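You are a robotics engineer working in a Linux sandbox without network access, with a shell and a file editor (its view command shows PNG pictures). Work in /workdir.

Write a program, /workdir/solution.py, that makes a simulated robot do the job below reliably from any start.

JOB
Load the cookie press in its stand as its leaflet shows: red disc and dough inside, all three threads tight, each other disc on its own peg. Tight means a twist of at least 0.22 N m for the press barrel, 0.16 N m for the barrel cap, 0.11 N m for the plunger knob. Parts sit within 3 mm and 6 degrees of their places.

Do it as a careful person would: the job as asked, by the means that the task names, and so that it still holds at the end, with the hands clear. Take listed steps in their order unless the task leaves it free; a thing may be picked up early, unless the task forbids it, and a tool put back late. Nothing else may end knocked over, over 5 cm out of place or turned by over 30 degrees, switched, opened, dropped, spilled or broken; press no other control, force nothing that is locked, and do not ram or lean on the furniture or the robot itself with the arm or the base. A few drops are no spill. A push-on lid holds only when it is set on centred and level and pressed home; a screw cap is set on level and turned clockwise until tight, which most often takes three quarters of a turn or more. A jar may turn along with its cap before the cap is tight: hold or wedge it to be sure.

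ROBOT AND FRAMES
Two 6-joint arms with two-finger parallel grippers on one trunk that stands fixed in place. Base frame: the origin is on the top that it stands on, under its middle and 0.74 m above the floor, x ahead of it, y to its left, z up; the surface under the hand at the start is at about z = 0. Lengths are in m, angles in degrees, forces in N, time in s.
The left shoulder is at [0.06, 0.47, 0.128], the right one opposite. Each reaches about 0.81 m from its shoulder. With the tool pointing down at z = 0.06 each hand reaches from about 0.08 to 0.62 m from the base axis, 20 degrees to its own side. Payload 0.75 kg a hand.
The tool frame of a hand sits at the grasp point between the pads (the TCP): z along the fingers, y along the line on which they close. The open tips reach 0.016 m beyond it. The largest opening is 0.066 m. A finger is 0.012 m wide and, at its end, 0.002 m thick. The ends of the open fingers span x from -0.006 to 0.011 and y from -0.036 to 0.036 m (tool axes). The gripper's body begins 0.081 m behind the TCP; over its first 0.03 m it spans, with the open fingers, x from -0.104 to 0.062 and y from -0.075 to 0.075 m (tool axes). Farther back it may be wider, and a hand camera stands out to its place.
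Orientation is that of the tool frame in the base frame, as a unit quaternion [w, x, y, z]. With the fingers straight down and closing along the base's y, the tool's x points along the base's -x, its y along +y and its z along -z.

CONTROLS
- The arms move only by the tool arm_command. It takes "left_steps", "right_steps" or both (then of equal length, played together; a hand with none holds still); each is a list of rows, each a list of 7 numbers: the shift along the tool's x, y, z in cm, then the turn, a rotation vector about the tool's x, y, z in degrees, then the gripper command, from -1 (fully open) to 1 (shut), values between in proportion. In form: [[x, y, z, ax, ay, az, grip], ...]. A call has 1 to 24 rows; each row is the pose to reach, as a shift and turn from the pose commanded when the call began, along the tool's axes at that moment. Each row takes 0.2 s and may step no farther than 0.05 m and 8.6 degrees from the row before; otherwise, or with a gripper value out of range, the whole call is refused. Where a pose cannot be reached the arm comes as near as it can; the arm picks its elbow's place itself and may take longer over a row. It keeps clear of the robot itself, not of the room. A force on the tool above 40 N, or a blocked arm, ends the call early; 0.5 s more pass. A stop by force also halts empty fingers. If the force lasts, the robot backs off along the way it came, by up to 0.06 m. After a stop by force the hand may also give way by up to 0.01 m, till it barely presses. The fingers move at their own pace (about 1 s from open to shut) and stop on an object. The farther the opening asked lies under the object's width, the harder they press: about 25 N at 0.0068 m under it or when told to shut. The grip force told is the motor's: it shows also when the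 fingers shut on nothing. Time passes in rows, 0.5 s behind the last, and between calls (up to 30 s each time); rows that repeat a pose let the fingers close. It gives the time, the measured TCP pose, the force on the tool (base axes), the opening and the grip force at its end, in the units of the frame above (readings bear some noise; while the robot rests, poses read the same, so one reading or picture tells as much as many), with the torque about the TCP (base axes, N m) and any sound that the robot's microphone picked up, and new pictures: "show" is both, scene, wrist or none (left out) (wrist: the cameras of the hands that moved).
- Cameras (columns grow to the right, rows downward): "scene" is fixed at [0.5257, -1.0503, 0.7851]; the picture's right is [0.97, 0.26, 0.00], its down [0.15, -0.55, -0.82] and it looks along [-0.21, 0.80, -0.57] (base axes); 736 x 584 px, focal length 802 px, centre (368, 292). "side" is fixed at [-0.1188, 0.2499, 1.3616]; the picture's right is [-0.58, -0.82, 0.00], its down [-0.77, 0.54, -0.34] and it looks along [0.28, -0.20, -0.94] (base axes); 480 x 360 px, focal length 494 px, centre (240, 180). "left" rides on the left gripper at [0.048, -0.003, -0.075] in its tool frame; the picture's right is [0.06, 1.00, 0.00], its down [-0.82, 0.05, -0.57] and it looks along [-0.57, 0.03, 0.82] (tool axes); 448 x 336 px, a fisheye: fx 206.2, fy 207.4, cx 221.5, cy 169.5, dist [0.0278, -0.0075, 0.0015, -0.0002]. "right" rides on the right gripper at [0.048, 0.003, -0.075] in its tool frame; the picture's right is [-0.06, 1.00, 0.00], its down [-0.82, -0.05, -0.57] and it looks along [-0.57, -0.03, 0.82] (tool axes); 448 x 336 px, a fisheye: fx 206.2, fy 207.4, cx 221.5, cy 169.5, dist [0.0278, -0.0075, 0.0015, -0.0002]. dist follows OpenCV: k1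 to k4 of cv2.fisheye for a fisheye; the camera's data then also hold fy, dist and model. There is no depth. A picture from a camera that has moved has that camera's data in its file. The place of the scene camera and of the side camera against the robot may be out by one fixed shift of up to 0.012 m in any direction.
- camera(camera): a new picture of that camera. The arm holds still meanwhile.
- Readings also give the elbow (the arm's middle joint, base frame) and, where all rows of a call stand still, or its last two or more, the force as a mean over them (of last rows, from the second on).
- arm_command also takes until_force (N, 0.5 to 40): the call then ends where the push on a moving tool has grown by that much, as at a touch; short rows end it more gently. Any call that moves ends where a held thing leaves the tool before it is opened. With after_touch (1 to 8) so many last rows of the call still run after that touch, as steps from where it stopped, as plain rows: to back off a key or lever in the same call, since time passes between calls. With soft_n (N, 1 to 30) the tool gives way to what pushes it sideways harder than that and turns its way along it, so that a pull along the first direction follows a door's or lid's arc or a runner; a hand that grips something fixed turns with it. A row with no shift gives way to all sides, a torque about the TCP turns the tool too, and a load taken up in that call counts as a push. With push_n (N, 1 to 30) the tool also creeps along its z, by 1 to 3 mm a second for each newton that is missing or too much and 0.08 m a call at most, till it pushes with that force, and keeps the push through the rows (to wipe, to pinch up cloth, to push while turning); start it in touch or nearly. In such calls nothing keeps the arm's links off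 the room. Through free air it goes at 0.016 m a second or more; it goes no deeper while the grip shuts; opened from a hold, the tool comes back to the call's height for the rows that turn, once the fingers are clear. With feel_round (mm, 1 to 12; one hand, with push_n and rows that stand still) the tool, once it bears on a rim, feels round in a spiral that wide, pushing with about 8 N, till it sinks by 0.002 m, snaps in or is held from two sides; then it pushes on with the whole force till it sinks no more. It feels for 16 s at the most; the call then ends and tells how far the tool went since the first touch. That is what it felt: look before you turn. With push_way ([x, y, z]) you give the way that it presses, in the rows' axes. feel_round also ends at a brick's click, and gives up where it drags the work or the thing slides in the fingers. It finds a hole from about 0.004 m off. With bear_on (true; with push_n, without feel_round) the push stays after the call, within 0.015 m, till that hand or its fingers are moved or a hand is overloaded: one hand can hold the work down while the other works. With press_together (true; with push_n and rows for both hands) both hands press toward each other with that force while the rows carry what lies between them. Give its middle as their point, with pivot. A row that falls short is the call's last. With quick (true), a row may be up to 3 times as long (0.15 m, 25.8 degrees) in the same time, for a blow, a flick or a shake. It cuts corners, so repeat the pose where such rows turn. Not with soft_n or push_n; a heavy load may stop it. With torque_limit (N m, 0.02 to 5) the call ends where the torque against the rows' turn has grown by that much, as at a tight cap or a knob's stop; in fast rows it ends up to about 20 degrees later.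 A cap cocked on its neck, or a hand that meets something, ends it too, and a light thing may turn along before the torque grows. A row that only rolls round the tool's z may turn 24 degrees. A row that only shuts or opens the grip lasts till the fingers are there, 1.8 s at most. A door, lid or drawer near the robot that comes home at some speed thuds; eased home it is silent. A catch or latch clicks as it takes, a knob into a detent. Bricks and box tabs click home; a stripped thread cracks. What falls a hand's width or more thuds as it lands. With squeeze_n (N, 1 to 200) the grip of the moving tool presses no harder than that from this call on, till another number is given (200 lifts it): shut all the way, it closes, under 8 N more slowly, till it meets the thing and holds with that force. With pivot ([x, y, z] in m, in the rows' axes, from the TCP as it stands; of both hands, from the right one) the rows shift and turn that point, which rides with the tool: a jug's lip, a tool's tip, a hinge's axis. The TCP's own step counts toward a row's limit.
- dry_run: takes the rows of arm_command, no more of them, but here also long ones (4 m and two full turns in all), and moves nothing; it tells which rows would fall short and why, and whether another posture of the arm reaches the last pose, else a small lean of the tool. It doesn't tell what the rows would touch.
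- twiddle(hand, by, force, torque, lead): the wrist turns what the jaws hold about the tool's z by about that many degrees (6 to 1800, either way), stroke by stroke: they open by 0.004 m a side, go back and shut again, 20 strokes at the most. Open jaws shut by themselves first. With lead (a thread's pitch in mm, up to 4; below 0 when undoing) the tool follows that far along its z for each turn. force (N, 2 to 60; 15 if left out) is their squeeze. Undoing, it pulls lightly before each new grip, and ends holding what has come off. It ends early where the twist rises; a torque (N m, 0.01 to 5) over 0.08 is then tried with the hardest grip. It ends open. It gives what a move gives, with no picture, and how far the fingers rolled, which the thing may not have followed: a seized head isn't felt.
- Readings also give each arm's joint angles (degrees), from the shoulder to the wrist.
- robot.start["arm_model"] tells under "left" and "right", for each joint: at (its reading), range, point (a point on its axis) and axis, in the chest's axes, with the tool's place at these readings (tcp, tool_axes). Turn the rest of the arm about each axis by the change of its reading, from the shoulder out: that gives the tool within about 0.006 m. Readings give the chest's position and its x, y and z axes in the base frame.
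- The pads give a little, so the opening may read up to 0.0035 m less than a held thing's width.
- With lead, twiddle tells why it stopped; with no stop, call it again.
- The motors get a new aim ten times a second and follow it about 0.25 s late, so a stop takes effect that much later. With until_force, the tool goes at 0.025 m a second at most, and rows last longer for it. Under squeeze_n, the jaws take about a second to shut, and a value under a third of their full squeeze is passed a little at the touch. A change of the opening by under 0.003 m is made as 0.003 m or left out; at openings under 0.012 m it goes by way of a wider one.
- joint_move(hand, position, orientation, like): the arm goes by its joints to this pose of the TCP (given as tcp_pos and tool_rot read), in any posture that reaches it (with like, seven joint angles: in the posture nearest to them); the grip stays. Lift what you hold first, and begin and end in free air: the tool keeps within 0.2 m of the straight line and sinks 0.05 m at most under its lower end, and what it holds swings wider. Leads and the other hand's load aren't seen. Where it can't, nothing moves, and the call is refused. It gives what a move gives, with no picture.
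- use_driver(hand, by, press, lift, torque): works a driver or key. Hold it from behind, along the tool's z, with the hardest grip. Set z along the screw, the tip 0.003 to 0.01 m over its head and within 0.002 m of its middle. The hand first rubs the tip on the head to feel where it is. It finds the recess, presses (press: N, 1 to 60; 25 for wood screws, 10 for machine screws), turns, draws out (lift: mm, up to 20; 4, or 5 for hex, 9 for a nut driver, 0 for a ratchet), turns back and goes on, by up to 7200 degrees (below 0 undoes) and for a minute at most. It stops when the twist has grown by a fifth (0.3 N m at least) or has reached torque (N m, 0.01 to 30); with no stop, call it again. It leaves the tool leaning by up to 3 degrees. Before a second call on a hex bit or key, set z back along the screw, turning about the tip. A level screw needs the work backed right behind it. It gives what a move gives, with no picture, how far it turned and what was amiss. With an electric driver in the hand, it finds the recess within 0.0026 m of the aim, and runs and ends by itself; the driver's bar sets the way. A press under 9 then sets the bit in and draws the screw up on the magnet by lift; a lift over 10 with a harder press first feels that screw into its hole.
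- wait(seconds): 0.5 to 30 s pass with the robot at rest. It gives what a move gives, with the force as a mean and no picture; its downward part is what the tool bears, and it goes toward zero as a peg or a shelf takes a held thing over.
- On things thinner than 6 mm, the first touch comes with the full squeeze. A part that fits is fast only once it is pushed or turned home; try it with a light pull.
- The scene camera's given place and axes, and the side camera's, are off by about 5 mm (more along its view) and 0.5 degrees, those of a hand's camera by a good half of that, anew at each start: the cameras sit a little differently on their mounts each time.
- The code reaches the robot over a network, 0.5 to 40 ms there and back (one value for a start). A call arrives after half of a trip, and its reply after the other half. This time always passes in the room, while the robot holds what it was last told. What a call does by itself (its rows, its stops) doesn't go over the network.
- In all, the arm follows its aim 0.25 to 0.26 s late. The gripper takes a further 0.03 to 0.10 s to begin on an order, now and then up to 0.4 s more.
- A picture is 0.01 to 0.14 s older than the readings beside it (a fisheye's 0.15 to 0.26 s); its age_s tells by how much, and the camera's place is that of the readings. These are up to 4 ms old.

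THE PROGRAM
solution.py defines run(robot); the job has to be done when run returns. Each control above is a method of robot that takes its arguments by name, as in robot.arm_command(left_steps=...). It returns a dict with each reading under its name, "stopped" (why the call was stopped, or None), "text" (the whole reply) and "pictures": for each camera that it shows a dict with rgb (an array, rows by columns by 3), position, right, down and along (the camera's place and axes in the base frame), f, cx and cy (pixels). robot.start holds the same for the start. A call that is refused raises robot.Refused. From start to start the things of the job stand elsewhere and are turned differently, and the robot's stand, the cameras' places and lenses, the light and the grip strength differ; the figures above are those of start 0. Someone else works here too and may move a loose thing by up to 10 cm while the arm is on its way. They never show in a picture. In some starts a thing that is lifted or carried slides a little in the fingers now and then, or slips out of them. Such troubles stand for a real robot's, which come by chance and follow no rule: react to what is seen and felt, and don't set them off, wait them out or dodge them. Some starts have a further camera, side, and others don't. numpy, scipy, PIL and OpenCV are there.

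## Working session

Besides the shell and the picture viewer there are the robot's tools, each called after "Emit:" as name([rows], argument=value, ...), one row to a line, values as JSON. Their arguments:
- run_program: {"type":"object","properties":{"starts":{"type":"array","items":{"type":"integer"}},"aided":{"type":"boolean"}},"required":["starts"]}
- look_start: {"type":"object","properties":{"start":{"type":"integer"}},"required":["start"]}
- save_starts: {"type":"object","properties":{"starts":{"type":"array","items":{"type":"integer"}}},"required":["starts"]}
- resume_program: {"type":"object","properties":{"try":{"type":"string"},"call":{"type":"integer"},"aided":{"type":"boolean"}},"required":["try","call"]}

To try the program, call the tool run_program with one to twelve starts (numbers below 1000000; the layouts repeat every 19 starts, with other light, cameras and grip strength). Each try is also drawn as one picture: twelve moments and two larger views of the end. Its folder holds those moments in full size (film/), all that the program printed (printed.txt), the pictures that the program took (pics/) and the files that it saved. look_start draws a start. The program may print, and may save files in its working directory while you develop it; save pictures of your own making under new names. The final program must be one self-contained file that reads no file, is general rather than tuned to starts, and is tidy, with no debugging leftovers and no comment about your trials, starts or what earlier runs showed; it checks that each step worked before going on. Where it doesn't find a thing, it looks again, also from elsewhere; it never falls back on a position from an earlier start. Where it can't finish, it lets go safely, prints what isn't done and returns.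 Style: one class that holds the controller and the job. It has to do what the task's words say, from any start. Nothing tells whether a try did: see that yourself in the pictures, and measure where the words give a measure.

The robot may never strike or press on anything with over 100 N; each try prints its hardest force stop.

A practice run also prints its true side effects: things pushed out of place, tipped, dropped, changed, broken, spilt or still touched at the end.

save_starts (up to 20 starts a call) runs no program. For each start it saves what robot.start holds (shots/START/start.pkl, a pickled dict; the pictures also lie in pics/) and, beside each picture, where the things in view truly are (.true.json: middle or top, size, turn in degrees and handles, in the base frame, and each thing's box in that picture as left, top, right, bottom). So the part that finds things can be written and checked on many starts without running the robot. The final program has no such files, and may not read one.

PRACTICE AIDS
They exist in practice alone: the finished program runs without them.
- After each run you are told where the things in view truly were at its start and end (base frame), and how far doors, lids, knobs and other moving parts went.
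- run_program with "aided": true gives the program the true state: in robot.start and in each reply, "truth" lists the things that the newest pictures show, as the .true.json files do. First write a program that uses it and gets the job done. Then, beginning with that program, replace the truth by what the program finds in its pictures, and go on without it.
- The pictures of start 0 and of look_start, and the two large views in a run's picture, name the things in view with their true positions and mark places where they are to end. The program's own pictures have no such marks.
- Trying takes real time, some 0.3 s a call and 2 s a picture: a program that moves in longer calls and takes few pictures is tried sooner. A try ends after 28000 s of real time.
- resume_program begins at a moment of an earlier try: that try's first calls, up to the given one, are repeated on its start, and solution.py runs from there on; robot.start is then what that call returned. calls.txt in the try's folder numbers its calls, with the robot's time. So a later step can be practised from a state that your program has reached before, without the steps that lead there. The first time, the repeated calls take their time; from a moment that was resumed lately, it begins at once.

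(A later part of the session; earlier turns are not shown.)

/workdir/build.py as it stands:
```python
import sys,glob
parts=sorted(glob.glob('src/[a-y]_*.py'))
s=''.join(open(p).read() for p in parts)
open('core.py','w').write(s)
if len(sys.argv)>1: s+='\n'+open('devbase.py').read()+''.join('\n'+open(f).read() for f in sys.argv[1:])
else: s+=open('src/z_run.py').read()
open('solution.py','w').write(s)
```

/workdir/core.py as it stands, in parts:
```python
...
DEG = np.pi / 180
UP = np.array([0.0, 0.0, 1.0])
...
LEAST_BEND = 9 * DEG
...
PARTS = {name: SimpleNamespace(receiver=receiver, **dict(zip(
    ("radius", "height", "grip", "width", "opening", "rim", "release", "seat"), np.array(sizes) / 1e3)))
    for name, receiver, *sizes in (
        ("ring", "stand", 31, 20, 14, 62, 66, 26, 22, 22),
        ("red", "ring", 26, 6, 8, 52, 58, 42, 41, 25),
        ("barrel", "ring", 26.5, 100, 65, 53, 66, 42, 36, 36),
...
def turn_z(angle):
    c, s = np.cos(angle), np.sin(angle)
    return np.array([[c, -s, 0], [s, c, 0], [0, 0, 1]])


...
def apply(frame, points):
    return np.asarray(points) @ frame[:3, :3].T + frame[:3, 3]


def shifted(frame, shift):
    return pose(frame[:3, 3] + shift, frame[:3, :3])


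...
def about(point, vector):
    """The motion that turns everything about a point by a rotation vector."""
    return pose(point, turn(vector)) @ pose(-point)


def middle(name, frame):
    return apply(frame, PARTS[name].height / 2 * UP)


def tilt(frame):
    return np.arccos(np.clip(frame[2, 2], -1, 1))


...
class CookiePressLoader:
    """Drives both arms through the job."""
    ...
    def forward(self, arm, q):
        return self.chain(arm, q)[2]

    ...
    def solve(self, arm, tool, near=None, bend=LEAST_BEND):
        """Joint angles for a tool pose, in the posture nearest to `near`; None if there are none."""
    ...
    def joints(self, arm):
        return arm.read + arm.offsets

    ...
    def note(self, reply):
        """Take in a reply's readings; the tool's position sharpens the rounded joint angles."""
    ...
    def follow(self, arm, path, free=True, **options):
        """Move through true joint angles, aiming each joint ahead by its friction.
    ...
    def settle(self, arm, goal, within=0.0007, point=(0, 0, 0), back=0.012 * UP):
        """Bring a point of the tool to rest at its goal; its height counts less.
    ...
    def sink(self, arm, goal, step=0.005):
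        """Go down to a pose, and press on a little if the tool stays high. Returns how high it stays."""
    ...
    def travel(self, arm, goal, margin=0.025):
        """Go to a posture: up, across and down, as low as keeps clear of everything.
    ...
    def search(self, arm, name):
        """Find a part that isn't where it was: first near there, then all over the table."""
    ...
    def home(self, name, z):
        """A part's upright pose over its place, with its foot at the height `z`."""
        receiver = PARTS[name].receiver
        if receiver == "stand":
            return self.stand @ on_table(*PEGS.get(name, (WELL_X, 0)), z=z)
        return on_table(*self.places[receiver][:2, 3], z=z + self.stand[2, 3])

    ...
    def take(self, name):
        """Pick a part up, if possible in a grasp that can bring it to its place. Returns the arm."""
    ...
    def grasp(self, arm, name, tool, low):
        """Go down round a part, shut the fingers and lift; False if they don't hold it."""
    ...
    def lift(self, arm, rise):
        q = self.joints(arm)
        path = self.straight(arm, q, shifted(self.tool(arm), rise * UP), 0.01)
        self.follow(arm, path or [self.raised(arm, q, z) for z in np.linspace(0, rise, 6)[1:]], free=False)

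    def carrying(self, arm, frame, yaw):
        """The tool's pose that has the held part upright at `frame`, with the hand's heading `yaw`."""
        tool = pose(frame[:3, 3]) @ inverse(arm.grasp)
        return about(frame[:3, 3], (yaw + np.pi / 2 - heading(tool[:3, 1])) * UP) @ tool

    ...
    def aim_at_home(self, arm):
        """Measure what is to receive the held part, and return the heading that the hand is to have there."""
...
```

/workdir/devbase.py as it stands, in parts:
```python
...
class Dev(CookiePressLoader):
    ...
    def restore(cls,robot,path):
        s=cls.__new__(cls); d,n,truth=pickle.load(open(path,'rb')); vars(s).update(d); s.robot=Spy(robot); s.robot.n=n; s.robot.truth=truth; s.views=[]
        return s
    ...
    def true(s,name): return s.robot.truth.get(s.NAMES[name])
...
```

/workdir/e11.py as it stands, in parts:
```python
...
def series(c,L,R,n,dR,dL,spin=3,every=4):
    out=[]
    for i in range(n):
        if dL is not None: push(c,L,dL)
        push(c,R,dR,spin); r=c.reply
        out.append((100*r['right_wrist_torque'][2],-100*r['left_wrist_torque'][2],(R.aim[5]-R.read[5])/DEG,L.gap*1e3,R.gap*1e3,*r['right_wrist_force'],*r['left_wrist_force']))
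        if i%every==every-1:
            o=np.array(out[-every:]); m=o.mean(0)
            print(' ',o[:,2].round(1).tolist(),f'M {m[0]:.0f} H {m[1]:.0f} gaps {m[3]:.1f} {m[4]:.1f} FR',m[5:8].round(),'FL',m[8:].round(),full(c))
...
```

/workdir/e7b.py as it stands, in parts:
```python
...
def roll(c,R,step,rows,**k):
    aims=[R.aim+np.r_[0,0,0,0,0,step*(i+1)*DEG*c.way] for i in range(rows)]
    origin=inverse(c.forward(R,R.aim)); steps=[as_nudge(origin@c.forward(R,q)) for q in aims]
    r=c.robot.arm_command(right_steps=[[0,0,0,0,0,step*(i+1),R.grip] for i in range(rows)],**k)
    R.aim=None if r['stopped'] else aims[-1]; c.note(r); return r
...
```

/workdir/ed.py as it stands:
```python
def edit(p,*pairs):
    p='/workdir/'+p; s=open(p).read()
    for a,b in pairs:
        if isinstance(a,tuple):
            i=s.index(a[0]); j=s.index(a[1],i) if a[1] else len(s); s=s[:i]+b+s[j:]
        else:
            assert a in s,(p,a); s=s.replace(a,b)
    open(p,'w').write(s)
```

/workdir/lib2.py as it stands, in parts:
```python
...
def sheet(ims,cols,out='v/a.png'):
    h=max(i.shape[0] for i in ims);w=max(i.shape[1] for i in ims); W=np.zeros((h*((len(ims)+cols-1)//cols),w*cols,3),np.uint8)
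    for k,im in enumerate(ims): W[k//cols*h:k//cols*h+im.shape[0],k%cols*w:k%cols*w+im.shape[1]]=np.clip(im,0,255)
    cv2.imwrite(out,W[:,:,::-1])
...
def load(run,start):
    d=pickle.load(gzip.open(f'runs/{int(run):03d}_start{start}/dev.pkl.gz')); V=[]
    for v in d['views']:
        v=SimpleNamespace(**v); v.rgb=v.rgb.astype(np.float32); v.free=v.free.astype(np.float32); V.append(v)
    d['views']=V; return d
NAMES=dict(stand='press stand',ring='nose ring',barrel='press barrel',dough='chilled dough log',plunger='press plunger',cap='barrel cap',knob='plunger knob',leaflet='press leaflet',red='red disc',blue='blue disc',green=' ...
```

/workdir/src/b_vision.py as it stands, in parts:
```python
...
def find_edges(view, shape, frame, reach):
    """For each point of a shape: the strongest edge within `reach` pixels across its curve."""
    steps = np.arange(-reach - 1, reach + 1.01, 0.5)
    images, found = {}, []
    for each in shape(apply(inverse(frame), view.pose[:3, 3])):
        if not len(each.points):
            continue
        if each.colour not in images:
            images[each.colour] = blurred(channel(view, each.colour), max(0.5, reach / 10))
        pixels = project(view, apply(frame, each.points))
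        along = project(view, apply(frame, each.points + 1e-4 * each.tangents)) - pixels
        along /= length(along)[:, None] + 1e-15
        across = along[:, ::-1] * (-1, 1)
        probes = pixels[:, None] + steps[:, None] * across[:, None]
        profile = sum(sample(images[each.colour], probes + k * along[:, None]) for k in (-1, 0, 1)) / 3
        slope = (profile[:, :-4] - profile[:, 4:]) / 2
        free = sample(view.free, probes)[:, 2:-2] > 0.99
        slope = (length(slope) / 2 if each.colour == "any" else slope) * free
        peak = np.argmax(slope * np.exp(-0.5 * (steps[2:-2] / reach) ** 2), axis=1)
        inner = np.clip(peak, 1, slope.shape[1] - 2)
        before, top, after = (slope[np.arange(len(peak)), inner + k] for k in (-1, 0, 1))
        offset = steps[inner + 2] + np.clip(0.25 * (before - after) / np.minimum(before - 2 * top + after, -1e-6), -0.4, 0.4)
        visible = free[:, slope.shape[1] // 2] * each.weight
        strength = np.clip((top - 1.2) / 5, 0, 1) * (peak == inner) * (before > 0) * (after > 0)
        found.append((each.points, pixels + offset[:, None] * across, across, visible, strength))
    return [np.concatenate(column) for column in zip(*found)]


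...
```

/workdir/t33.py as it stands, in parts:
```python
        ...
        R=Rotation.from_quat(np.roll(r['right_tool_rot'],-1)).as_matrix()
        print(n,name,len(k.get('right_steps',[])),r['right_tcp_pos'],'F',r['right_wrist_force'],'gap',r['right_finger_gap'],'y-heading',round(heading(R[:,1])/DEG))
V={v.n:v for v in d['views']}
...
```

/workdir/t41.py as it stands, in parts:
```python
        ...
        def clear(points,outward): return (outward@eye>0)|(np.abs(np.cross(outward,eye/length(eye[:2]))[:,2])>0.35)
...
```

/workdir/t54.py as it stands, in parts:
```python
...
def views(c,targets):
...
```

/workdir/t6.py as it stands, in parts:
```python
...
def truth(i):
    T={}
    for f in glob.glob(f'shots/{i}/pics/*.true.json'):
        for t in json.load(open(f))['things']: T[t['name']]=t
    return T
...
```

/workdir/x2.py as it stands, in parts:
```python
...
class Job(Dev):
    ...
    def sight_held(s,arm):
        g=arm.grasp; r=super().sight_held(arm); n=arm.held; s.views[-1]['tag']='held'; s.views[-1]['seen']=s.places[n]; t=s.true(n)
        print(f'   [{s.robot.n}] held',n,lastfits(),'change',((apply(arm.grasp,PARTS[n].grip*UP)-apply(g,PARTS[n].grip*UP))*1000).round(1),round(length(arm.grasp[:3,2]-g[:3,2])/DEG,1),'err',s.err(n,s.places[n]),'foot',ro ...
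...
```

```bash
cd /workdir && grep -v "^REFUSED" runs/069_start27/log.txt | cut -c1-220 | sed -n 8,120p
```

```text
   [138] stand True 0.99/125 0.99/125 err [-3.2  0.5 -0. ] -0.4
   [144] held ring 0.24/133 0.37/109 change [-0.2  0.1 -0.1] 0.4 err [-3.2  0.6 -3.1] foot 39.9 tilt 0.3 1 F [-0.5, -0.4, 1.0]
   [144] moved? False 0.90/76 [-0.1  0.5 -0.1]
   [152] held ring 0.30/136 0.29/111 change [-0.2  0.2 -1.2] 5.1 err [-2.4  1.1 -2.3] foot 23.7 tilt 5.6 6 F [1.7, -3.6, -0.3]
   [160] stand True 0.82/157 0.82/157 err [-3.8  0.9 -0.1] 0.5
   [160] seated? ring True 0.83/154[-1.9  1.4  0.1]t0.1 0.84/154[-2.   1.4  0.1]t0.4
  TRUTH ring [ 0.6 -0. ] z22 t0 y59
== checkpoint ring call 161 t=185.2
 plan red 0.08 right lean 0
   [169] sight red 1.00/61 1.00/61 err [-2.8  0.2 -0.4] tilt 0.0
   [172] sight red 1.00/65 1.00/65 err [-2.5 -0.4 -0.2] tilt 0.0
   [181] held red 1.00/65 1.00/53 change [ 0.3 -0.8 -0.4] 0.8 err [-3.3  0.5  0.8] foot 58.8 tilt 0.7 0 F [0.2, 0.3, -2.2]
   [186] stand True 0.95/64 0.95/64 err [-3.2 -0.2 -0.2] 0.4
   [186] sight ring 0.89/163 0.89/163 err [-4.5  1.1  0.2] tilt 0.3
   [192] held red 0.89/163 0.98/52 change [-0.3 -0.1 -0.4] 0.6 err [-2.2 -0.7  0.4] foot 53.4 tilt 0.8 1 F [1.2, 0.8, 0.7]
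   [192] moved? False 0.94/74 [ 0.3 -0.3  0.6]
   [192] sight ring 0.92/51 0.92/51 err [-3.5 -0.8 -0.1] tilt 0.2
   [198] held red 0.92/51 1.00/52 change [ 0.  -0.   0.1] 0.7 err [-2.9 -0.3  0.1] foot 40.1 tilt 0.6 2 F [-2.4, -2.2, -1.0]
   [203] stand True 0.91/76 0.91/76 err [-2.  -1.   0.5] 0.4
   [203] seated? ring True 0.75/154[-1.8 -1.1 -0.7]t0.3 0.72/154[-2.2 -1.6 -0.6]t1.1
   [206] stand True 0.91/74 0.91/74 err [-2.2 -1.3  0.4] 0.4
   [206] seated? red True red [ 0.6 -0. ] z25 t0 y-73
  TRUTH ring [-0.4 -0.1] z22 t0 y58 | red [ 0.6 -0. ] z25 t0 y-73
== checkpoint red call 207 t=241.2
 plan barrel 0.28 right lean 75
   [216] sight barrel 1.00/84 1.00/84 err [-2.3  1.1 -3.2] tilt 90.0
   [221] sight barrel 1.00/84 1.00/84 err [-2.2  1.  -3.3] tilt 90.0
   [225] sight barrel 1.00/81 1.00/81 err [-1.9  0.7 -3.4] tilt 90.0
   [232] held barrel 1.00/81 1.00/73 change [ 0.  -0.3 -0.2] 0.8 err [-2.   0.8 -3.5] foot 93.5 tilt 91.2 90 F [-0.9, -1.6, -2.0]
   [237] stand True 0.95/49 0.95/49 err [-2.5 -0.  -0.3] 0.4
   [237] sight ring 0.75/161 0.75/161 err [-4.9  0.6 -0.3] tilt 0.8
   [244] held barrel 0.75/161 1.00/72 change [ 0.2 -0.2 -0.1] 0.1 err [-3.8 -0.6 -1.3] foot 53.7 tilt 0.3 1 F [0.1, -0.1, 0.5]
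   [244] moved? False 0.00/0 [0.  0.  0.3]
   [251] held barrel 0.00/0 1.00/72 change [-0.2 -0.2 -0.1] 0.8 err [-3.2 -0.8 -1.9] foot 40.1 tilt 0.9 2 F [-1.6, -0.2, 10.1]
   [254] held barrel 1.00/72 1.00/72 change [ 0.1 -0.  -0. ] 0.2 err [-3.2 -1.1 -1.8] foot 67.2 tilt 1.3 2 F [-0.6, 0.4, -3.1]
   [260] stand True 0.98/54 0.98/54 err [-2.2  0.3 -0.2] 0.3
   [260] sight ring 0.75/161 0.75/161 err [-4.5  1.1 -0.3] tilt 0.5
   [267] held barrel 0.75/161 1.00/72 change [-0.2 -0.2  0.2] 0.2 err [-3.6 -0.9 -1.9] foot 53.1 tilt 0.3 1 F [0.5, 0.2, 0.9]
   [267] moved? False 0.00/0 [0.  0.  0.2]
   [272] held barrel 0.00/0 1.00/72 change [ 0.2  0.1 -0. ] 2.2 err [-3.5 -0.7 -1.9] foot 40.1 tilt 0.5 1 F [0.1, -1.3, 11.4]
   [275] held barrel 1.00/72 1.00/72 change [-0.2  0.2 -0. ] 0.6 err [-3.2 -0.1 -1.8] foot 68.2 tilt 0.6 1 F [0.9, 0.2, -3.6]
   [281] stand True 0.96/50 0.96/50 err [-2.1 -0.  -0.3] 0.3
   [281] sight ring 0.75/161 0.75/161 err [-3.6  0.9 -0.4] tilt 0.7
   [288] held barrel 0.75/161 1.00/73 change [-0.1  0.  -0.1] 0.3 err [-3.9 -0.6 -1.5] foot 53.5 tilt 0.3 1 F [-0.5, 1.2, 1.0]
   [288] moved? False 0.00/0 [0.  0.  0.3]
   [293] held barrel 0.00/0 0.96/71 change [ 0.  -0.  -0.3] 5.5 err [-3.5 -1.7 -1.7] foot 40.4 tilt 3.7 3 F [-2.2, -3.6, 12.5]
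   [296] held barrel 0.96/71 1.00/72 change [ 0.  -0.1 -0. ] 1.6 err [-3.4 -0.6 -1.5] foot 67.6 tilt 2.2 2 F [-0.6, 0.4, -2.9]
   [302] stand True 0.94/48 0.94/48 err [-2.8 -0.4 -0.3] 0.6
   [302] sight ring 0.13/163 0.24/164 err None tilt None
Trying again: the ring part is not in its place.
 plan barrel 0.27 right lean 75
   [320] sight barrel 0.99/84 1.00/84 err [-2.3  2.4 -3.9] tilt 90.0
   [323] sight barrel 1.00/84 1.00/84 err [-2.5  2.4 -3.5] tilt 90.0
   [327] sight barrel 0.93/82 0.93/82 err [-2.   2.4 -3.8] tilt 90.0
   [335] held barrel 0.93/82 1.00/73 change [ 1.  -0.8  0.5] 3.8 err [-2.3  2.5 -2.3] foot 101.8 tilt 93.5 92 F [0.3, 1.1, -2.0]
   [340] stand True 0.94/49 0.94/49 err [-2.8 -0.2 -0.3] 0.5
   [340] sight ring 0.13/161 0.20/163 err None tilt None
Trying again: the ring part is not in its place.
 plan barrel 0.27 right lean 75
   [357] sight barrel 1.00/84 1.00/84 err [-2.5  2.1 -2.9] tilt 90.0
   [360] sight barrel 0.98/81 0.98/81 err [-2.3  1.7 -2.6] tilt 90.0
   [367] held barrel 0.98/81 1.00/72 change [ 0.7 -0.6  0.3] 3.7 err [-2.8  1.8 -1.8] foot 102.5 tilt 93.8 93 F [0.5, 0.9, -2.0]
   [372] stand True 0.90/50 0.90/50 err [-2.9 -0.2 -0.2] 0.5
   [372] sight ring 0.12/161 0.26/163 err None tilt None
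Trying again: the ring part is not in its place.
 plan barrel 0.27 right lean 75
   [389] sight barrel 1.00/84 1.00/84 err [-2.4  2.1 -2.9] tilt 90.0
   [392] sight barrel 0.95/80 0.96/80 err [-1.9  2.1 -2.7] tilt 90.0
   [402] held barrel 0.96/80 1.00/72 change [ 0.8 -0.5  0.6] 3.8 err [-2.7  2.3 -2.6] foot 102.9 tilt 94.0 93 F [0.2, -0.2, -2.8]
   [407] stand True 0.93/52 0.93/52 err [-2.7 -0.2 -0.3] 0.5
   [407] sight ring 0.14/161 0.21/163 err None tilt None
Trying again: the ring part is not in its place.
 plan barrel 0.27 right lean 75
   [426] sight barrel 1.00/84 1.00/84 err [-2.9  2.3 -2.6] tilt 90.0
   [429] sight barrel 0.93/80 0.93/80 err [-2.3  2.2 -2.7] tilt 90.0
   [438] held barrel 0.93/80 1.00/73 change [ 0.6 -0.7  0.8] 3.7 err [-2.8  2.7 -2.3] foot 101.9 tilt 93.7 92 F [0.1, 1.1, -2.2]
   [443] stand True 0.97/48 0.96/48 err [-2.6 -0.5 -0.2] 0.5
   [443] sight ring 0.23/159 0.25/163 err None tilt None
Trying again: the ring part is not in its place.
 plan barrel 0.27 right lean 75
   [462] sight barrel 1.00/84 1.00/84 err [-2.8  1.6 -2.8] tilt 90.0
   [465] sight barrel 0.94/80 0.94/80 err [-2.2  1.8 -2.8] tilt 90.0
   [473] held barrel 0.94/80 1.00/72 change [ 1.2 -0.7  0.4] 4.1 err [-2.2  2.5 -2.5] foot 102.8 tilt 93.8 92 F [-0.3, 0.8, -1.5]
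   [478] stand True 0.94/50 0.94/50 err [-2.9 -0.6 -0.3] 0.6
   [478] sight ring 0.13/161 0.21/163 err None tilt None
Trying again: the ring part is not in its place.
 plan barrel 0.27 right lean 75
   [496] sight barrel 1.00/84 1.00/84 err [-2.   2.2 -2.7] tilt 90.0
   [499] sight barrel 0.92/83 0.92/83 err [-1.5  2.3 -2.7] tilt 90.0
   [510] held barrel 0.92/83 1.00/72 change [ 1.3 -0.7  0.6] 3.9 err [-2.6  1.7 -2.7] foot 102.4 tilt 93.6 92 F [-0.3, 1.1, -3.5]
   [515] stand True 0.96/50 0.96/50 err [-2.7 -0.4 -0.2] 0.5
   [515] sight ring 0.13/161 0.26/163 err None tilt None
Trying again: the ring part is not in its place.
 plan barrel 0.27 right lean 75
   [534] sight barrel 1.00/84 1.00/84 err [-2.4  2.3 -2.8] tilt 90.0
   [537] sight barrel 0.94/80 0.94/80 err [-1.8  2.2 -2.7] tilt 90.0
   [544] held barrel 0.94/80 1.00/72 change [ 1.  -0.6  0.6] 3.9 err [-2.3  1.6 -2.5] foot 103.1 tilt 94.1 93 F [-0.4, 1.2, -2.9]
   [549] stand True 0.92/52 0.92/52 err [-2.6 -0.5 -0.2] 0.5
   [549] sight ring 0.26/159 0.20/161 err None tilt None
Giving up: the ring part is not in its place.
Not done: put the barrel part, screw the barrel part, put the dough part, put the plunger part, put the cap part, screw the cap part, put the knob part, screw the knob part, put the blue part, put the green part, put the
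  TRUTH ring [266.  58.] z-6 t93 y-169 | red [265.6  62. ] z-7 t93 y1
```

```bash
cd /workdir && python3 - <<'EOF'
from lib2 import *
d=load(69,27)
ims=[]
for v in d['views']:
    if v.n in(237,244,251,254,272,275,293,296,302):
        im=np.clip(v.rgb[::-1,::-1],0,255).astype(np.uint8).copy(); cv2.putText(im,str(v.n),(3,16),0,.6,(255,255,0),2); ims.append(im)
        print(v.n,(v.read/DEG).round(),{k:(t['centre'],t['tilt']) for k,t in v.truth.items() if k in('nose ring','press barrel','red disc')})
sheet(ims,3)
for n,name,k,o in d['log']:
    if 244<=n<=252 or 288<=n<=294: print(n,name,len(k.get('right_steps',[])),o.get('right_tcp_pos'),o.get('right_wrist_force'),o.get('right_wrist_torque'),o.get('stopped'))
EOF
```

```text
237 [ 54.  51.  28.  -3. 100.   8.] {'nose ring': ([0.46, -0.114, 0.032], 0), 'red disc': ([0.459, -0.114, 0.028], 0), 'press barrel': ([0.388, -0.031, 0.118], 75)}
244 [ 41.  15. 125. -11. -38.   6.] {'nose ring': ([0.46, -0.114, 0.032], 0), 'red disc': ([0.459, -0.114, 0.028], 0), 'press barrel': ([0.46, -0.114, 0.105], 1)}
251 [ 41.  18. 125. -10. -43.   4.] {'nose ring': ([0.461, -0.113, 0.032], 0), 'red disc': ([0.46, -0.113, 0.028], 0), 'press barrel': ([0.461, -0.111, 0.092], 2)}
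254 [ 42.  14. 124. -11. -38.   6.] {'nose ring': ([0.461, -0.113, 0.032], 0), 'red disc': ([0.46, -0.113, 0.028], 0), 'press barrel': ([0.461, -0.109, 0.119], 2)}
272 [ 41.  19. 125. -10. -44.   4.] {'nose ring': ([0.46, -0.113, 0.032], 0), 'red disc': ([0.46, -0.113, 0.028], 0), 'press barrel': ([0.463, -0.109, 0.092], 1)}
275 [ 42.  15. 124. -10. -39.   4.] {'nose ring': ([0.46, -0.113, 0.032], 0), 'red disc': ([0.46, -0.113, 0.028], 0), 'press barrel': ([0.462, -0.108, 0.12], 1)}
293 [ 41.  20. 125.  -9. -46.   4.] {'nose ring': ([0.461, -0.112, 0.032], 1), 'red disc': ([0.461, -0.112, 0.028], 1), 'press barrel': ([0.464, -0.11, 0.092], 3)}
296 [ 41.  15. 124. -10. -41.   5.] {'nose ring': ([0.462, -0.109, 0.066], 2), 'red disc': ([0.461, -0.108, 0.062], 2), 'press barrel': ([0.463, -0.109, 0.119], 2)}
302 [ 54.  53.  25.  -3. 101.   8.] {'nose ring': ([0.353, -0.068, 0.11], 81), 'red disc': ([0.352, -0.069, 0.108], 79), 'press barrel': ([0.391, -0.031, 0.118], 81)}
244 camera 0 None None None None
245 arm_command 7 [0.4288, -0.1119, 0.1221] [0.2, -0.4, 0.8] [-0.11, 0.03, 0.02] None
246 arm_command 6 [0.4304, -0.1103, 0.1239] [0.4, 0.0, 0.0] [-0.05, 0.1, -0.02] None
247 arm_command 6 [0.4296, -0.1118, 0.1227] [0.3, 0.3, 0.2] [-0.05, 0.03, 0.01] None
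248 arm_command 17 [0.4387, -0.1055, 0.1153] [-3.4, -2.7, 7.4] [-0.09, 0.16, -0.01] None
249 arm_command 8 [0.4387, -0.1056, 0.1153] [-0.8, 0.0, 9.1] [0.11, 0.13, -0.05] None
250 wait 0 [0.4387, -0.1056, 0.1153] [-1.6, -0.2, 10.1] [0.11, 0.14, -0.02] None
251 camera 0 None None None None
252 arm_command 4 [0.439, -0.1044, 0.1417] [-0.1, 0.8, -2.9] [0.06, -0.05, -0.01] None
288 camera 0 None None None None
289 arm_command 7 [0.4455, -0.1005, 0.1241] [0.6, -0.4, 0.8] [-0.08, 0.04, 0.02] None
290 arm_command 17 [0.4418, -0.1043, 0.1153] [-2.5, -2.2, 8.9] [0.06, 0.16, 0.03] None
291 arm_command 8 [0.4419, -0.1046, 0.1152] [-1.1, -1.4, 12.2] [0.23, 0.03, -0.02] None
292 wait 0 [0.442, -0.1046, 0.1152] [-2.2, -3.6, 12.5] [0.25, 0.02, -0.05] None
293 camera 0 None None None None
294 arm_command 5 [0.4411, -0.1033, 0.1417] [0.6, -0.3, -3.4] [0.09, -0.03, -0.02] None
```

View /workdir/v/a.png

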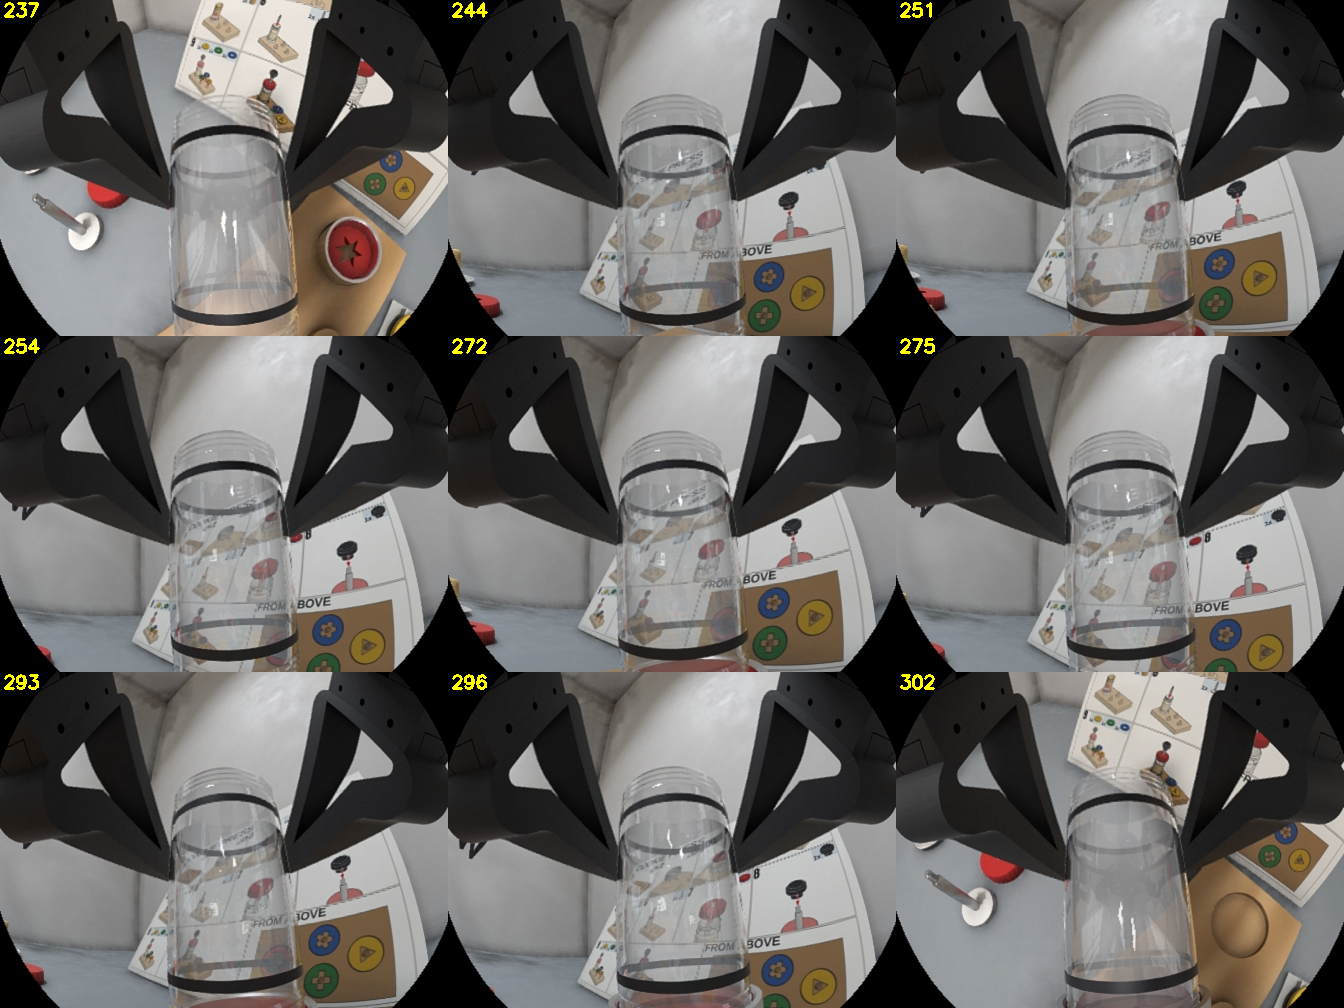

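```bash
cd /workdir && ls runs | tail -40 | tr '\n' ' '; cat > t62.py <<'EOF'
from lib2 import *
import re,os
for f in sorted(glob.glob('runs/06[0-9]_start*')+glob.glob('runs/07*_start*')):
    if not os.path.exists(f+'/log.txt'): continue
    L=open(f+'/log.txt').read().split('\n'); ring=None; hover=None
    for k,l in enumerate(L):
        m=re.search(r'sight ring .* err \[(.*)\]',l)
        if m: ring=np.array(m[1].split(),float)
        m=re.search(r'\] stand True .* err \[(.*)\]',l)
        if m: st=np.array(m[1].split(),float)
        m=re.search(r'\[(\d+)\] held (red|barrel) .* ([\d.]+) err \[(.*)\] foot ([\d.]+) tilt ([\d.]+) (\d+) F \[(.*)\]',l)
        if m and m[2]==sys.argv[1] and float(m[5])<48 and ring is not None:
            e=np.array(m[4].split(),float); out=next((x[x.index('seated? red'):] if 'seated? red' in x else '' for x in L[k:k+8] if 'seated? red' in x),'')
            print(f[5:],m[1],'rel',(ring-e)[:2].round(1),'relstand',(st-e)[:2].round(1),'foot',m[5],'true',round(float(m[5])-e[2],1),'tilt',m[6],m[7],'turned',m[3],'Fz',m[8].split(',')[2],out)
EOF
python3 t62.py red; python3 t62.py barrel
```

```text
045_start0 046_start0 047_start0 048_start0 049_start0 050_start0 051_start0 052_start0 053_start0 054_start11 054_start7 054_start8 054_start9 055_start11 055_start16 055_start6 055_start8 056_start6 057_start6 058_start6 059_start6 060_start6 061_start8 062_start8 063_start8 064_start8 065_start8 066_start8 067_start10 067_start12 067_start13 067_start15 068_start14 068_start17 068_start18 068_start32 069_start18 069_start24 069_start27 069_start35 067_start10 242 rel [-0.9 -0.1] relstand [-0.4  1.1] foot 41.0 true 42.0 tilt 2.0 2 turned 2.1 Fz  0.9 seated? red True red [-1.1 -0.6] z25 t0 y-58
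067_start12 206 rel [-0.6 -1. ] relstand [-0.3 -0.3] foot 41.9 true 42.0 tilt 1.8 2 turned 2.0 Fz  -0.6 seated? red True red [1.3 0.7] z25 t0 y-62
067_start13 250 rel [-0.4 -0.6] relstand [-0.3 -1. ] foot 41.6 true 42.0 tilt 0.1 2 turned 0.4 Fz  6.8 seated? red True red [-1.4 -2. ] z25 t0 y-32
067_start15 185 rel [-0.2 -2.2] relstand [-0.1 -0.1] foot 40.9 true 42.0 tilt 0.2 0 turned 0.2 Fz  0.8 seated? red True red [1. 0.] z25 t0 y18
068_start14 196 rel [-0.7 -0.4] relstand [-0.2 -0.1] foot 41.3 true 42.0 tilt 2.4 1 turned 2.5 Fz  5.2 seated? red True red [ 0.5 -0.5] z25 t0 y-45
068_start17 221 rel [-0.8 -1.6] relstand [-0.7 -2.5] foot 40.2 true 41.0 tilt 0.5 2 turned 0.5 Fz  0.3 seated? red True red [1. 0.] z25 t0 y-65
068_start18 190 rel [ 0.5 -0.5] relstand [0.3 0.2] foot 41.3 true 43.0 tilt 0.6 1 turned 0.5 Fz  -1.2 seated? red True red [1.9 0.5] z25 t0 y-44
068_start32 198 rel [ 0.4 -1.4] relstand [ 0.2 -0.6] foot 42.3 true 42.0 tilt 2.4 1 turned 2.5 Fz  -0.2 seated? red True red [-0.1 -1.4] z25 t0 y-30
069_start18 189 rel [-0.1 -0.9] relstand [ 0.6 -0.6] foot 40.7 true 42.0 tilt 0.8 0 turned 0.4 Fz  2.6 seated? red True red [-1.1  0.6] z25 t0 y-47
069_start24 194 rel [-0.9 -0.4] relstand [-0.6  0.3] foot 42.5 true 43.0 tilt 0.9 3 turned 1.6 Fz  6.8 seated? red False red [-1.3  1. ] z18 t27 y-58
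069_start27 198 rel [-0.6 -0.5] relstand [-0.3  0.1] foot 40.1 true 40.0 tilt 0.6 2 turned 0.7 Fz  -1.0 seated? red True red [ 0.6 -0. ] z25 t0 y-73
069_start35 198 rel [-0.2 -0.4] relstand [0.4 0.1] foot 41.5 true 42.0 tilt 0.5 1 turned 0.9 Fz  12.9 seated? red True red [-0.4  0.1] z25 t0 y-33
067_start10 289 rel [ 1.3 -0.6] relstand [-0.4 -0.6] foot 35.9 true 36.0 tilt 0.6 0 turned 1.8 Fz  7.8 
067_start12 288 rel [-1.7  0.3] relstand [-0.4 -0.6] foot 34.1 true 36.0 tilt 0.6 0 turned 1.3 Fz  8.7 
067_start13 300 rel [2.3 0.5] relstand [ 0.6 -0.4] foot 34.1 true 35.0 tilt 0.7 0 turned 1.8 Fz  12.1 
067_start15 233 rel [-2.2  0.4] relstand [0.  0.4] foot 41.5 true 42.0 tilt 0.6 179 turned 2.2 Fz  11.9 
067_start15 255 rel [-1.8  0. ] relstand [ 0.4 -0.3] foot 41.7 true 42.1 tilt 0.7 180 turned 2.7 Fz  11.2 
067_start15 278 rel [-1.6 -0.4] relstand [-0.2 -0.1] foot 30.8 true 31.0 tilt 0.7 180 turned 2.2 Fz  9.8 
067_start15 329 rel [-2.5  0.5] relstand [-0.7  1.2] foot 35.3 true 36.0 tilt 0.8 0 turned 2.3 Fz  13.3 
068_start14 250 rel [1.7 2.3] relstand [0.2 1.4] foot 34.5 true 36.0 tilt 1.6 1 turned 3.3 Fz  13.9 
068_start17 271 rel [-0.5  2.7] relstand [-1.4  2. ] foot 33.9 true 36.0 tilt 0.6 0 turned 1.9 Fz  11.8 
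068_start18 234 rel [-2.4 -1.1] relstand [-5.2 -2.5] foot 41.4 true 42.0 tilt 0.6 180 turned 2.1 Fz  8.5 
068_start32 250 rel [1.4 0.7] relstand [0.3 0.4] foot 34.2 true 35.0 tilt 0.8 0 turned 2.3 Fz  11.7 
069_start18 249 rel [-1.3 -0.2] relstand [-0.1 -0.2] foot 30.5 true 31.0 tilt 0.6 180 turned 2.2 Fz  9.7 
069_start18 310 rel [-1.4 -0.2] relstand [0.  0.1] foot 34.9 true 36.0 tilt 0.6 0 turned 2.5 Fz  14.5 
069_start24 251 rel [ 0.9 -0.6] relstand [-0.2 -2.1] foot 43.4 true 44.1 tilt 3.0 3 turned 5.0 Fz  13.8 
069_start24 274 rel [ 1.3 -0.6] relstand [ 0.  -1.6] foot 44.2 true 45.0 tilt 2.4 2 turned 4.2 Fz  14.6 
069_start24 296 rel [ 1.3 -1.1] relstand [ 0.  -2.1] foot 44.3 true 45.0 tilt 1.5 1 turned 3.7 Fz  13.3 
069_start24 319 rel [ 1.6 -1.2] relstand [ 0.2 -2.4] foot 43.8 true 45.0 tilt 3.2 2 turned 5.3 Fz  11.7 
069_start24 340 rel [ 2.4 -2.7] relstand [ 1.  -3.8] foot 41.4 true 43.4 tilt 6.8 4 turned 8.8 Fz  11.6 
069_start27 251 rel [-1.7  1.4] relstand [0.7 0.8] foot 40.1 true 42.0 tilt 0.9 2 turned 0.8 Fz  10.1 
069_start27 272 rel [-1.   1.8] relstand [1.3 1. ] foot 40.1 true 42.0 tilt 0.5 1 turned 2.2 Fz  11.4 
069_start27 293 rel [-0.1  2.6] relstand [1.4 1.7] foot 40.4 true 42.1 tilt 3.7 3 turned 5.5 Fz  12.5 
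069_start35 250 rel [-1.2  0.4] relstand [ 1.2 -0.7] foot 35.8 true 36.0 tilt 0.5 0 turned 2.2 Fz  9.5 
```

```bash
cd /workdir && cat e12.py; grep -n "checkpoint\|caught" runs/069_start18/log.txt runs/069_start24/log.txt runs/069_start27/log.txt | cut -c1-150; ls runs/069_start18 | head -30; sed -n 195,203p runs/069_start18/calls.txt | cut -c1-150; grep -n "slipped" -B8 -A12 runs/069_start18/log.txt | cut -c1-200
```

```text
def run(robot):
    c=Job.restore(robot,'/workdir/runs/055_start8/ck_red.pkl')
    en=c.enter
    def e(*a):
        r=en(*a); c.report('ring','red','barrel'); return r
    c.enter=e
    try: c.attempt(c.advance)
    except Exception: traceback.print_exc(file=sys.stdout)
    c.dump()
runs/069_start18/log.txt:1:== checkpoint cal call 70 t=70.2
runs/069_start18/log.txt:3:== checkpoint survey call 114 t=106.1
runs/069_start18/log.txt:15:== checkpoint ring call 153 t=172.8
runs/069_start18/log.txt:31:== checkpoint red call 198 t=224.9
runs/069_start18/log.txt:46:   [253] caught? False 0.57/76 1.00/72 0.30/76 [28.5, 31.3, 42.8] barrel [1.9 0.7] z31 t180 y-9
runs/069_start18/log.txt:63:   [314] caught? True 1.00/72 0.22/71 0.24/76 [37.1, 33.2, 43.3] barrel [ 0.9 -0.5] z35 t0 y-121
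runs/069_start18/log.txt:68:== checkpoint barrel call 322 t=394.9
runs/069_start18/log.txt:92:== checkpoint barrel_tight call 469 t=600.0
runs/069_start18/log.txt:106:== checkpoint dough call 514 t=660.0
runs/069_start18/log.txt:124:== checkpoint plunger call 583 t=750.8
runs/069_start18/log.txt:140:== checkpoint cap call 627 t=805.9
runs/069_start18/log.txt:154:== checkpoint cap_tight call 708 t=937.9
runs/069_start18/log.txt:177:== checkpoint knob call 780 t=1021.2
runs/069_start18/log.txt:223:== checkpoint knob_tight call 1092 t=1476.3
runs/069_start18/log.txt:235:== checkpoint blue call 1129 t=1519.6
runs/069_start18/log.txt:247:== checkpoint green call 1172 t=1574.7
runs/069_start18/log.txt:259:== checkpoint yellow call 1211 t=1621.0
runs/069_start24/log.txt:1:== checkpoint cal call 73 t=72.8
runs/069_start24/log.txt:3:== checkpoint survey call 117 t=108.9
runs/069_start24/log.txt:15:== checkpoint ring call 158 t=182.4
runs/069_start24/log.txt:33:== checkpoint red call 209 t=241.1
runs/069_start24/log.txt:100:    super().put(n); c.report(); c.checkpoint(n)
runs/069_start24/log.txt:125:== checkpoint fail call 362 t=466.2
runs/069_start27/log.txt:1:== checkpoint cal call 72 t=72.1
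runs/069_start27/log.txt:3:== checkpoint survey call 116 t=107.4
runs/069_start27/log.txt:15:== checkpoint ring call 161 t=185.2
runs/069_start27/log.txt:31:== checkpoint red call 207 t=241.2
calls.txt
ck_barrel.pkl
ck_barrel_tight.pkl
ck_blue.pkl
ck_cal.pkl
ck_cap.pkl
ck_cap_tight.pkl
ck_dough.pkl
ck_green.pkl
ck_knob.pkl
ck_knob_tight.pkl
ck_plunger.pkl
ck_red.pkl
ck_ring.pkl
ck_survey.pkl
ck_yellow.pkl
dev.pkl.gz
film
film.png
log.txt
pics
printed.txt
solution.py
195 223.9 s joint_move
196 224.9 s wait
197 224.9 s camera
198 225.0 s camera
199 226.2 s arm_command
200 228.1 s joint_move
201 229.4 s arm_command
202 230.8 s joint_move
203 232.3 s joint_move
103-   [513] stand True 0.84/67 0.84/67 err [-2.   2.6  0.1] 0.0
104-   [513] seated? dough True dough [-1.  -1.6] z31 t0 y-125
105-  TRUTH ring [-0.1 -0.6] z22 t0 y11 | red [-1.1  0.4] z25 t0 y-56 | barrel [-0.1 -0.6] z31 t0 y47 | dough [-1.  -1.6] z31 t0 y-125
106-== checkpoint dough call 514 t=660.0
107- plan plunger 0.04 left lean 0
108-   [523] sight plunger 0.85/68 0.85/68 err [-1.   2.9 -1.6] tilt 0.0
109-   [526] sight plunger 0.81/78 0.80/78 err [-1.2  2.7 -2.9] tilt 0.0
110-   [535 arm_command t=691.2] stopped in row 7 (left hand): the held thing left the tool; the commanded pose is now the measured one
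111:Trying again: the plunger part slipped from the fingers.
112- plan plunger 0.03 left lean 0
113-   [550] sight plunger 0.75/69 0.75/69 err [-0.8  3.2 -1.6] tilt 0.0
114-   [553] sight plunger 0.78/77 0.79/77 err [-0.9  3.2 -2.3] tilt 0.0
115-   [559] held plunger 0.79/77 0.98/63 change [ 0.5  0.3 -0.6] 0.5 err [-0.3  3.3 -1.4] foot 62.6 tilt 0.4 1 F [0.1, -0.7, -2.6]
116-   [564] stand True 0.86/41 0.86/41 err [-1.7  1.8  0. ] -0.3
117-   [564] sight barrel 0.86/37 0.86/37 err [-1.4  2.1  0.1] tilt 0.4
118-   [570] held plunger 0.86/37 0.85/62 change [ 0.2  0.  -0.4] 0.2 err [ 0.4  2.8 -0.7] foot 143.3 tilt 0.1 1 F [1.0, -3.3, -0.6]
119-   [570] moved? False 0.89/103 [0.1 0.9 0.1]
120-   [574] held plunger 0.89/103 0.94/62 change [-0.1  0.4  0.7] 0.2 err [-0.5  3.1 -0.8] foot 116.2 tilt 0.2 1 F [-0.3, -0.3, -0.2]
121-   [582] stand True 0.85/85 0.85/85 err [-1.9  2.8  0.1] -0.1
122-   [582] seated? plunger True 0.71/112[ 1.5 -1.9 -2. ]t0.4 0.72/112[ 1.1 -1.6 -1.4]t1.0
123-  TRUTH ring [-1.1 -0.6] z22 t0 y11 | red [-1.1  0.4] z25 t0 y-56 | barrel [-1.1 -0.6] z31 t0 y48 | dough [-1.  -1.6] z31 t0 y-124 | plunger [-0.1 -0.6] z91 t0 y-11
```

```bash
cd /workdir && python3 - <<'EOF'
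from ed import edit
edit('src/b_vision.py',('''    images, found = {}, []
''','''    images, found = {}, [(np.zeros((0, 3)), np.zeros((0, 2)), np.zeros((0, 2)), np.zeros(0), np.zeros(0))]
'''))
EOF
cat > e13.py <<'EOF'
def ease2(s, arm, tool, keys, sign):
    part, foot = PARTS[arm.held], apply(tool, arm.grasp[:3, 3])
    keys=np.array(keys)*(DEG,1e-3,1e-3)
    keys = np.vstack([keys[:1]] + [np.linspace(a, b, 5)[1:] for a, b in zip(keys, keys[1:])])
    way=np.cross(tool[:3, 1], UP)*sign
    poses = [shifted(about(foot + part.radius * way, angle * np.cross(UP, way)) @ tool, slide * way + z * UP) for angle, slide, z in keys]
    path = [s.solve(arm, each, s.joints(arm), bend=0.5 * LEAST_BEND) for each in poses]
    s.settle(arm, poses[0], 0.001, point=arm.grasp[:3, 3])
    return s.follow(arm, path[1:], free=False)
SETS=dict(A=[(8,-3,4),(8,-3,-4.2),(8,1.5,-6),(0,1.5,-6),(0,.5,-14)],
          B=[(12,-3,4),(12,-3,-6),(12,1.5,-10),(0,1.5,-10),(0,.5,-14)],
          C=[(15,-4,4),(15,-4,-8),(15,2,-13),(0,1,-13),(0,0,-14)])
def trials(c,arm,plan):
    yaw=c.aim_at_home(arm); name='barrel'
    c.travel(arm,c.solve(arm,c.carrying(arm,c.home(name,0.067),yaw)))
    c.settle(arm,c.carrying(arm,c.home(name,0.056),yaw),0.002); c.sight_held(arm); c.robot.camera(camera='scene')
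    bias=middle(name,c.places[name])-c.true(name)['centre']; print('bias',bias*1e3,'yaw',yaw/DEG,'way+',np.cross(c.tool(arm)[:3,1],UP))
    for key,sign,(ahead,aside) in plan:
        c.places['ring'][:2,3]=np.array(c.true('ring')['centre'][:2])+bias[:2]; st0=np.array(c.true('stand')['centre'])
        tool=shifted(c.carrying(arm,c.home(name,0.042),yaw),turn_z(yaw)@(ahead,aside,0)*1e-3+(0.0015+bias[2])*UP)
        n0=c.robot.n; extra=''
        if key=='F':
            c.settle(arm,shifted(tool,0.003*UP),point=arm.grasp[:3,3])
            r=c.robot.arm_command(**{arm.name+'_steps':[[0,0,0,0,0,0,arm.grip]]*4},push_n=10,feel_round=5,push_way=(c.tool(arm)[:3,:3].T@-UP).tolist(),show='none'); arm.aim=None; c.note(r)
        else:
            ease2(c,arm,tool,SETS[key],sign); c.sink(arm,shifted(tool,-0.014*UP),0.002)
        F=c.reply[arm.name+'_wrist_force']; c.robot.camera(camera='scene'); t=c.true(name); r=c.true('ring')
        print(key,sign,(ahead,aside),'IN ' if t['centre'][2]<.085 else 'out','z',round(t['centre'][2]*1e3-50),'tilt',180-t['tilt'],'rel',(turn_z(-yaw)@(np.array(t['centre'])-r['centre'])*1e3)[:2].round(1),'ring',r['centre'][2],r['tilt'],'stand moved',((c.true('stand')['centre']-st0)*1e3)[:2].round(),'F',F,flush=True)
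        c.lift(arm,0.056-c.places[name][2,3]); CookiePressLoader.sight_held(c,arm); c.views.clear()
        if tilt(c.forward(arm,c.solve(arm,c.carrying(arm,c.home(name,0.056),yaw))))>115*DEG: print('tool lean',180-tilt(c.tool(arm))/DEG)
def run(robot):
    c=Job.restore(robot,'/workdir/runs/069_start18/ck_red.pkl')
    out=sys.stdout; sys.stdout=open('log.txt','w',buffering=1)
    try:
        arm=c.take('barrel'); c.sight_held(arm)
        offs=[(0,2.5),(0,-2.5),(2.5,0),(-2.5,0),(0,4),(0,-4),(4,0),(-4,0)]
        trials(c,arm,[(k,s,o) for o in offs for k in 'ABC' for s in(1,-1)]+[('F',0,o) for o in offs])
    except Exception: traceback.print_exc(file=sys.stdout)
    sys.stdout=out
EOF
python3 build.py x2.py e13.py
```

```text
(no output)
```

Emit:
resume_program(try="069_start18", call=198, aided=true)

```text
start 18: the program ran to its end; ended at 345 s after 95 calls; force stops 0; side effects: press barrel is still touched; picture: runs/070_start18/film.png
truly, at the start (base frame, m): press stand middle [0.259, 0.034, 0.028], turned -93.0 degrees; nose ring middle [0.12, 0.03, 0.01], turned 37.0 degrees; blue disc middle [0.152, -0.216, 0.016], turned -87.0 degrees; red disc middle [0.226, -0.212, 0.016], turned -87.0 degrees; green disc middle [0.3, -0.209, 0.016], turned -87.0 degrees; yellow disc middle [0.374, -0.205, 0.016], turned -87.0 degrees; chilled dough log middle [0.207, 0.379, 0.034], turned -84.0 degrees; press plunger middle [0.373, 0.065, 0.045], turned 7.0 degrees; press barrel middle [0.045, 0.183, 0.026], turned 121.0 degrees; barrel cap middle [0.397, -0.047, 0.009], turned -37.0 degrees; plunger knob middle [0.083, -0.057, 0.016], turned 102.0 degrees; ribbed drainer middle [0.263, -0.21, 0.007], turned -87.0 degrees; press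 leaflet middle [0.584, 0.07, 0.133], turned -90.0 degrees; white saucer middle [0.207, 0.379, 0.007], turned -84.0 degrees; cake pillar middle [0.307, -0.48, 0.05], turned -90.0 degrees; sugar bee middle [0.255, -0.48, 0.038], turned 0.0 degrees
truly, at the end (base frame, m): press stand middle [0.262, 0.031, 0.028], turned -93.0 degrees; nose ring middle [0.267, 0.099, 0.032], turned 17.0 degrees; blue disc middle [0.152, -0.216, 0.016], turned -87.0 degrees; red disc middle [0.268, 0.098, 0.028], turned -49.0 degrees; green disc middle [0.3, -0.209, 0.016], turned -87.0 degrees; yellow disc middle [0.374, -0.205, 0.016], turned -87.0 degrees; chilled dough log middle [0.207, 0.379, 0.034], turned -84.0 degrees; press plunger middle [0.373, 0.065, 0.045], turned 7.0 degrees; press barrel middle [0.265, 0.106, 0.103], turned -4.0 degrees; barrel cap middle [0.397, -0.047, 0.009], turned -37.0 degrees; plunger knob middle [0.083, -0.057, 0.016], turned 102.0 degrees; cake pillar middle [0.307, -0.48, 0.05], turned -90.0 degrees; sugar bee middle [0.255, -0.48, 0.038], turned 0.0 degrees; sugar bee middle [0.203, -0.48, 0.038], turned 0.0 degrees; cake pillar middle [0.307, -0.535, 0.05], turned -90.0 degrees; sugar bee middle [0.255, -0.535, 0.038], turned 0.0 degrees
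```

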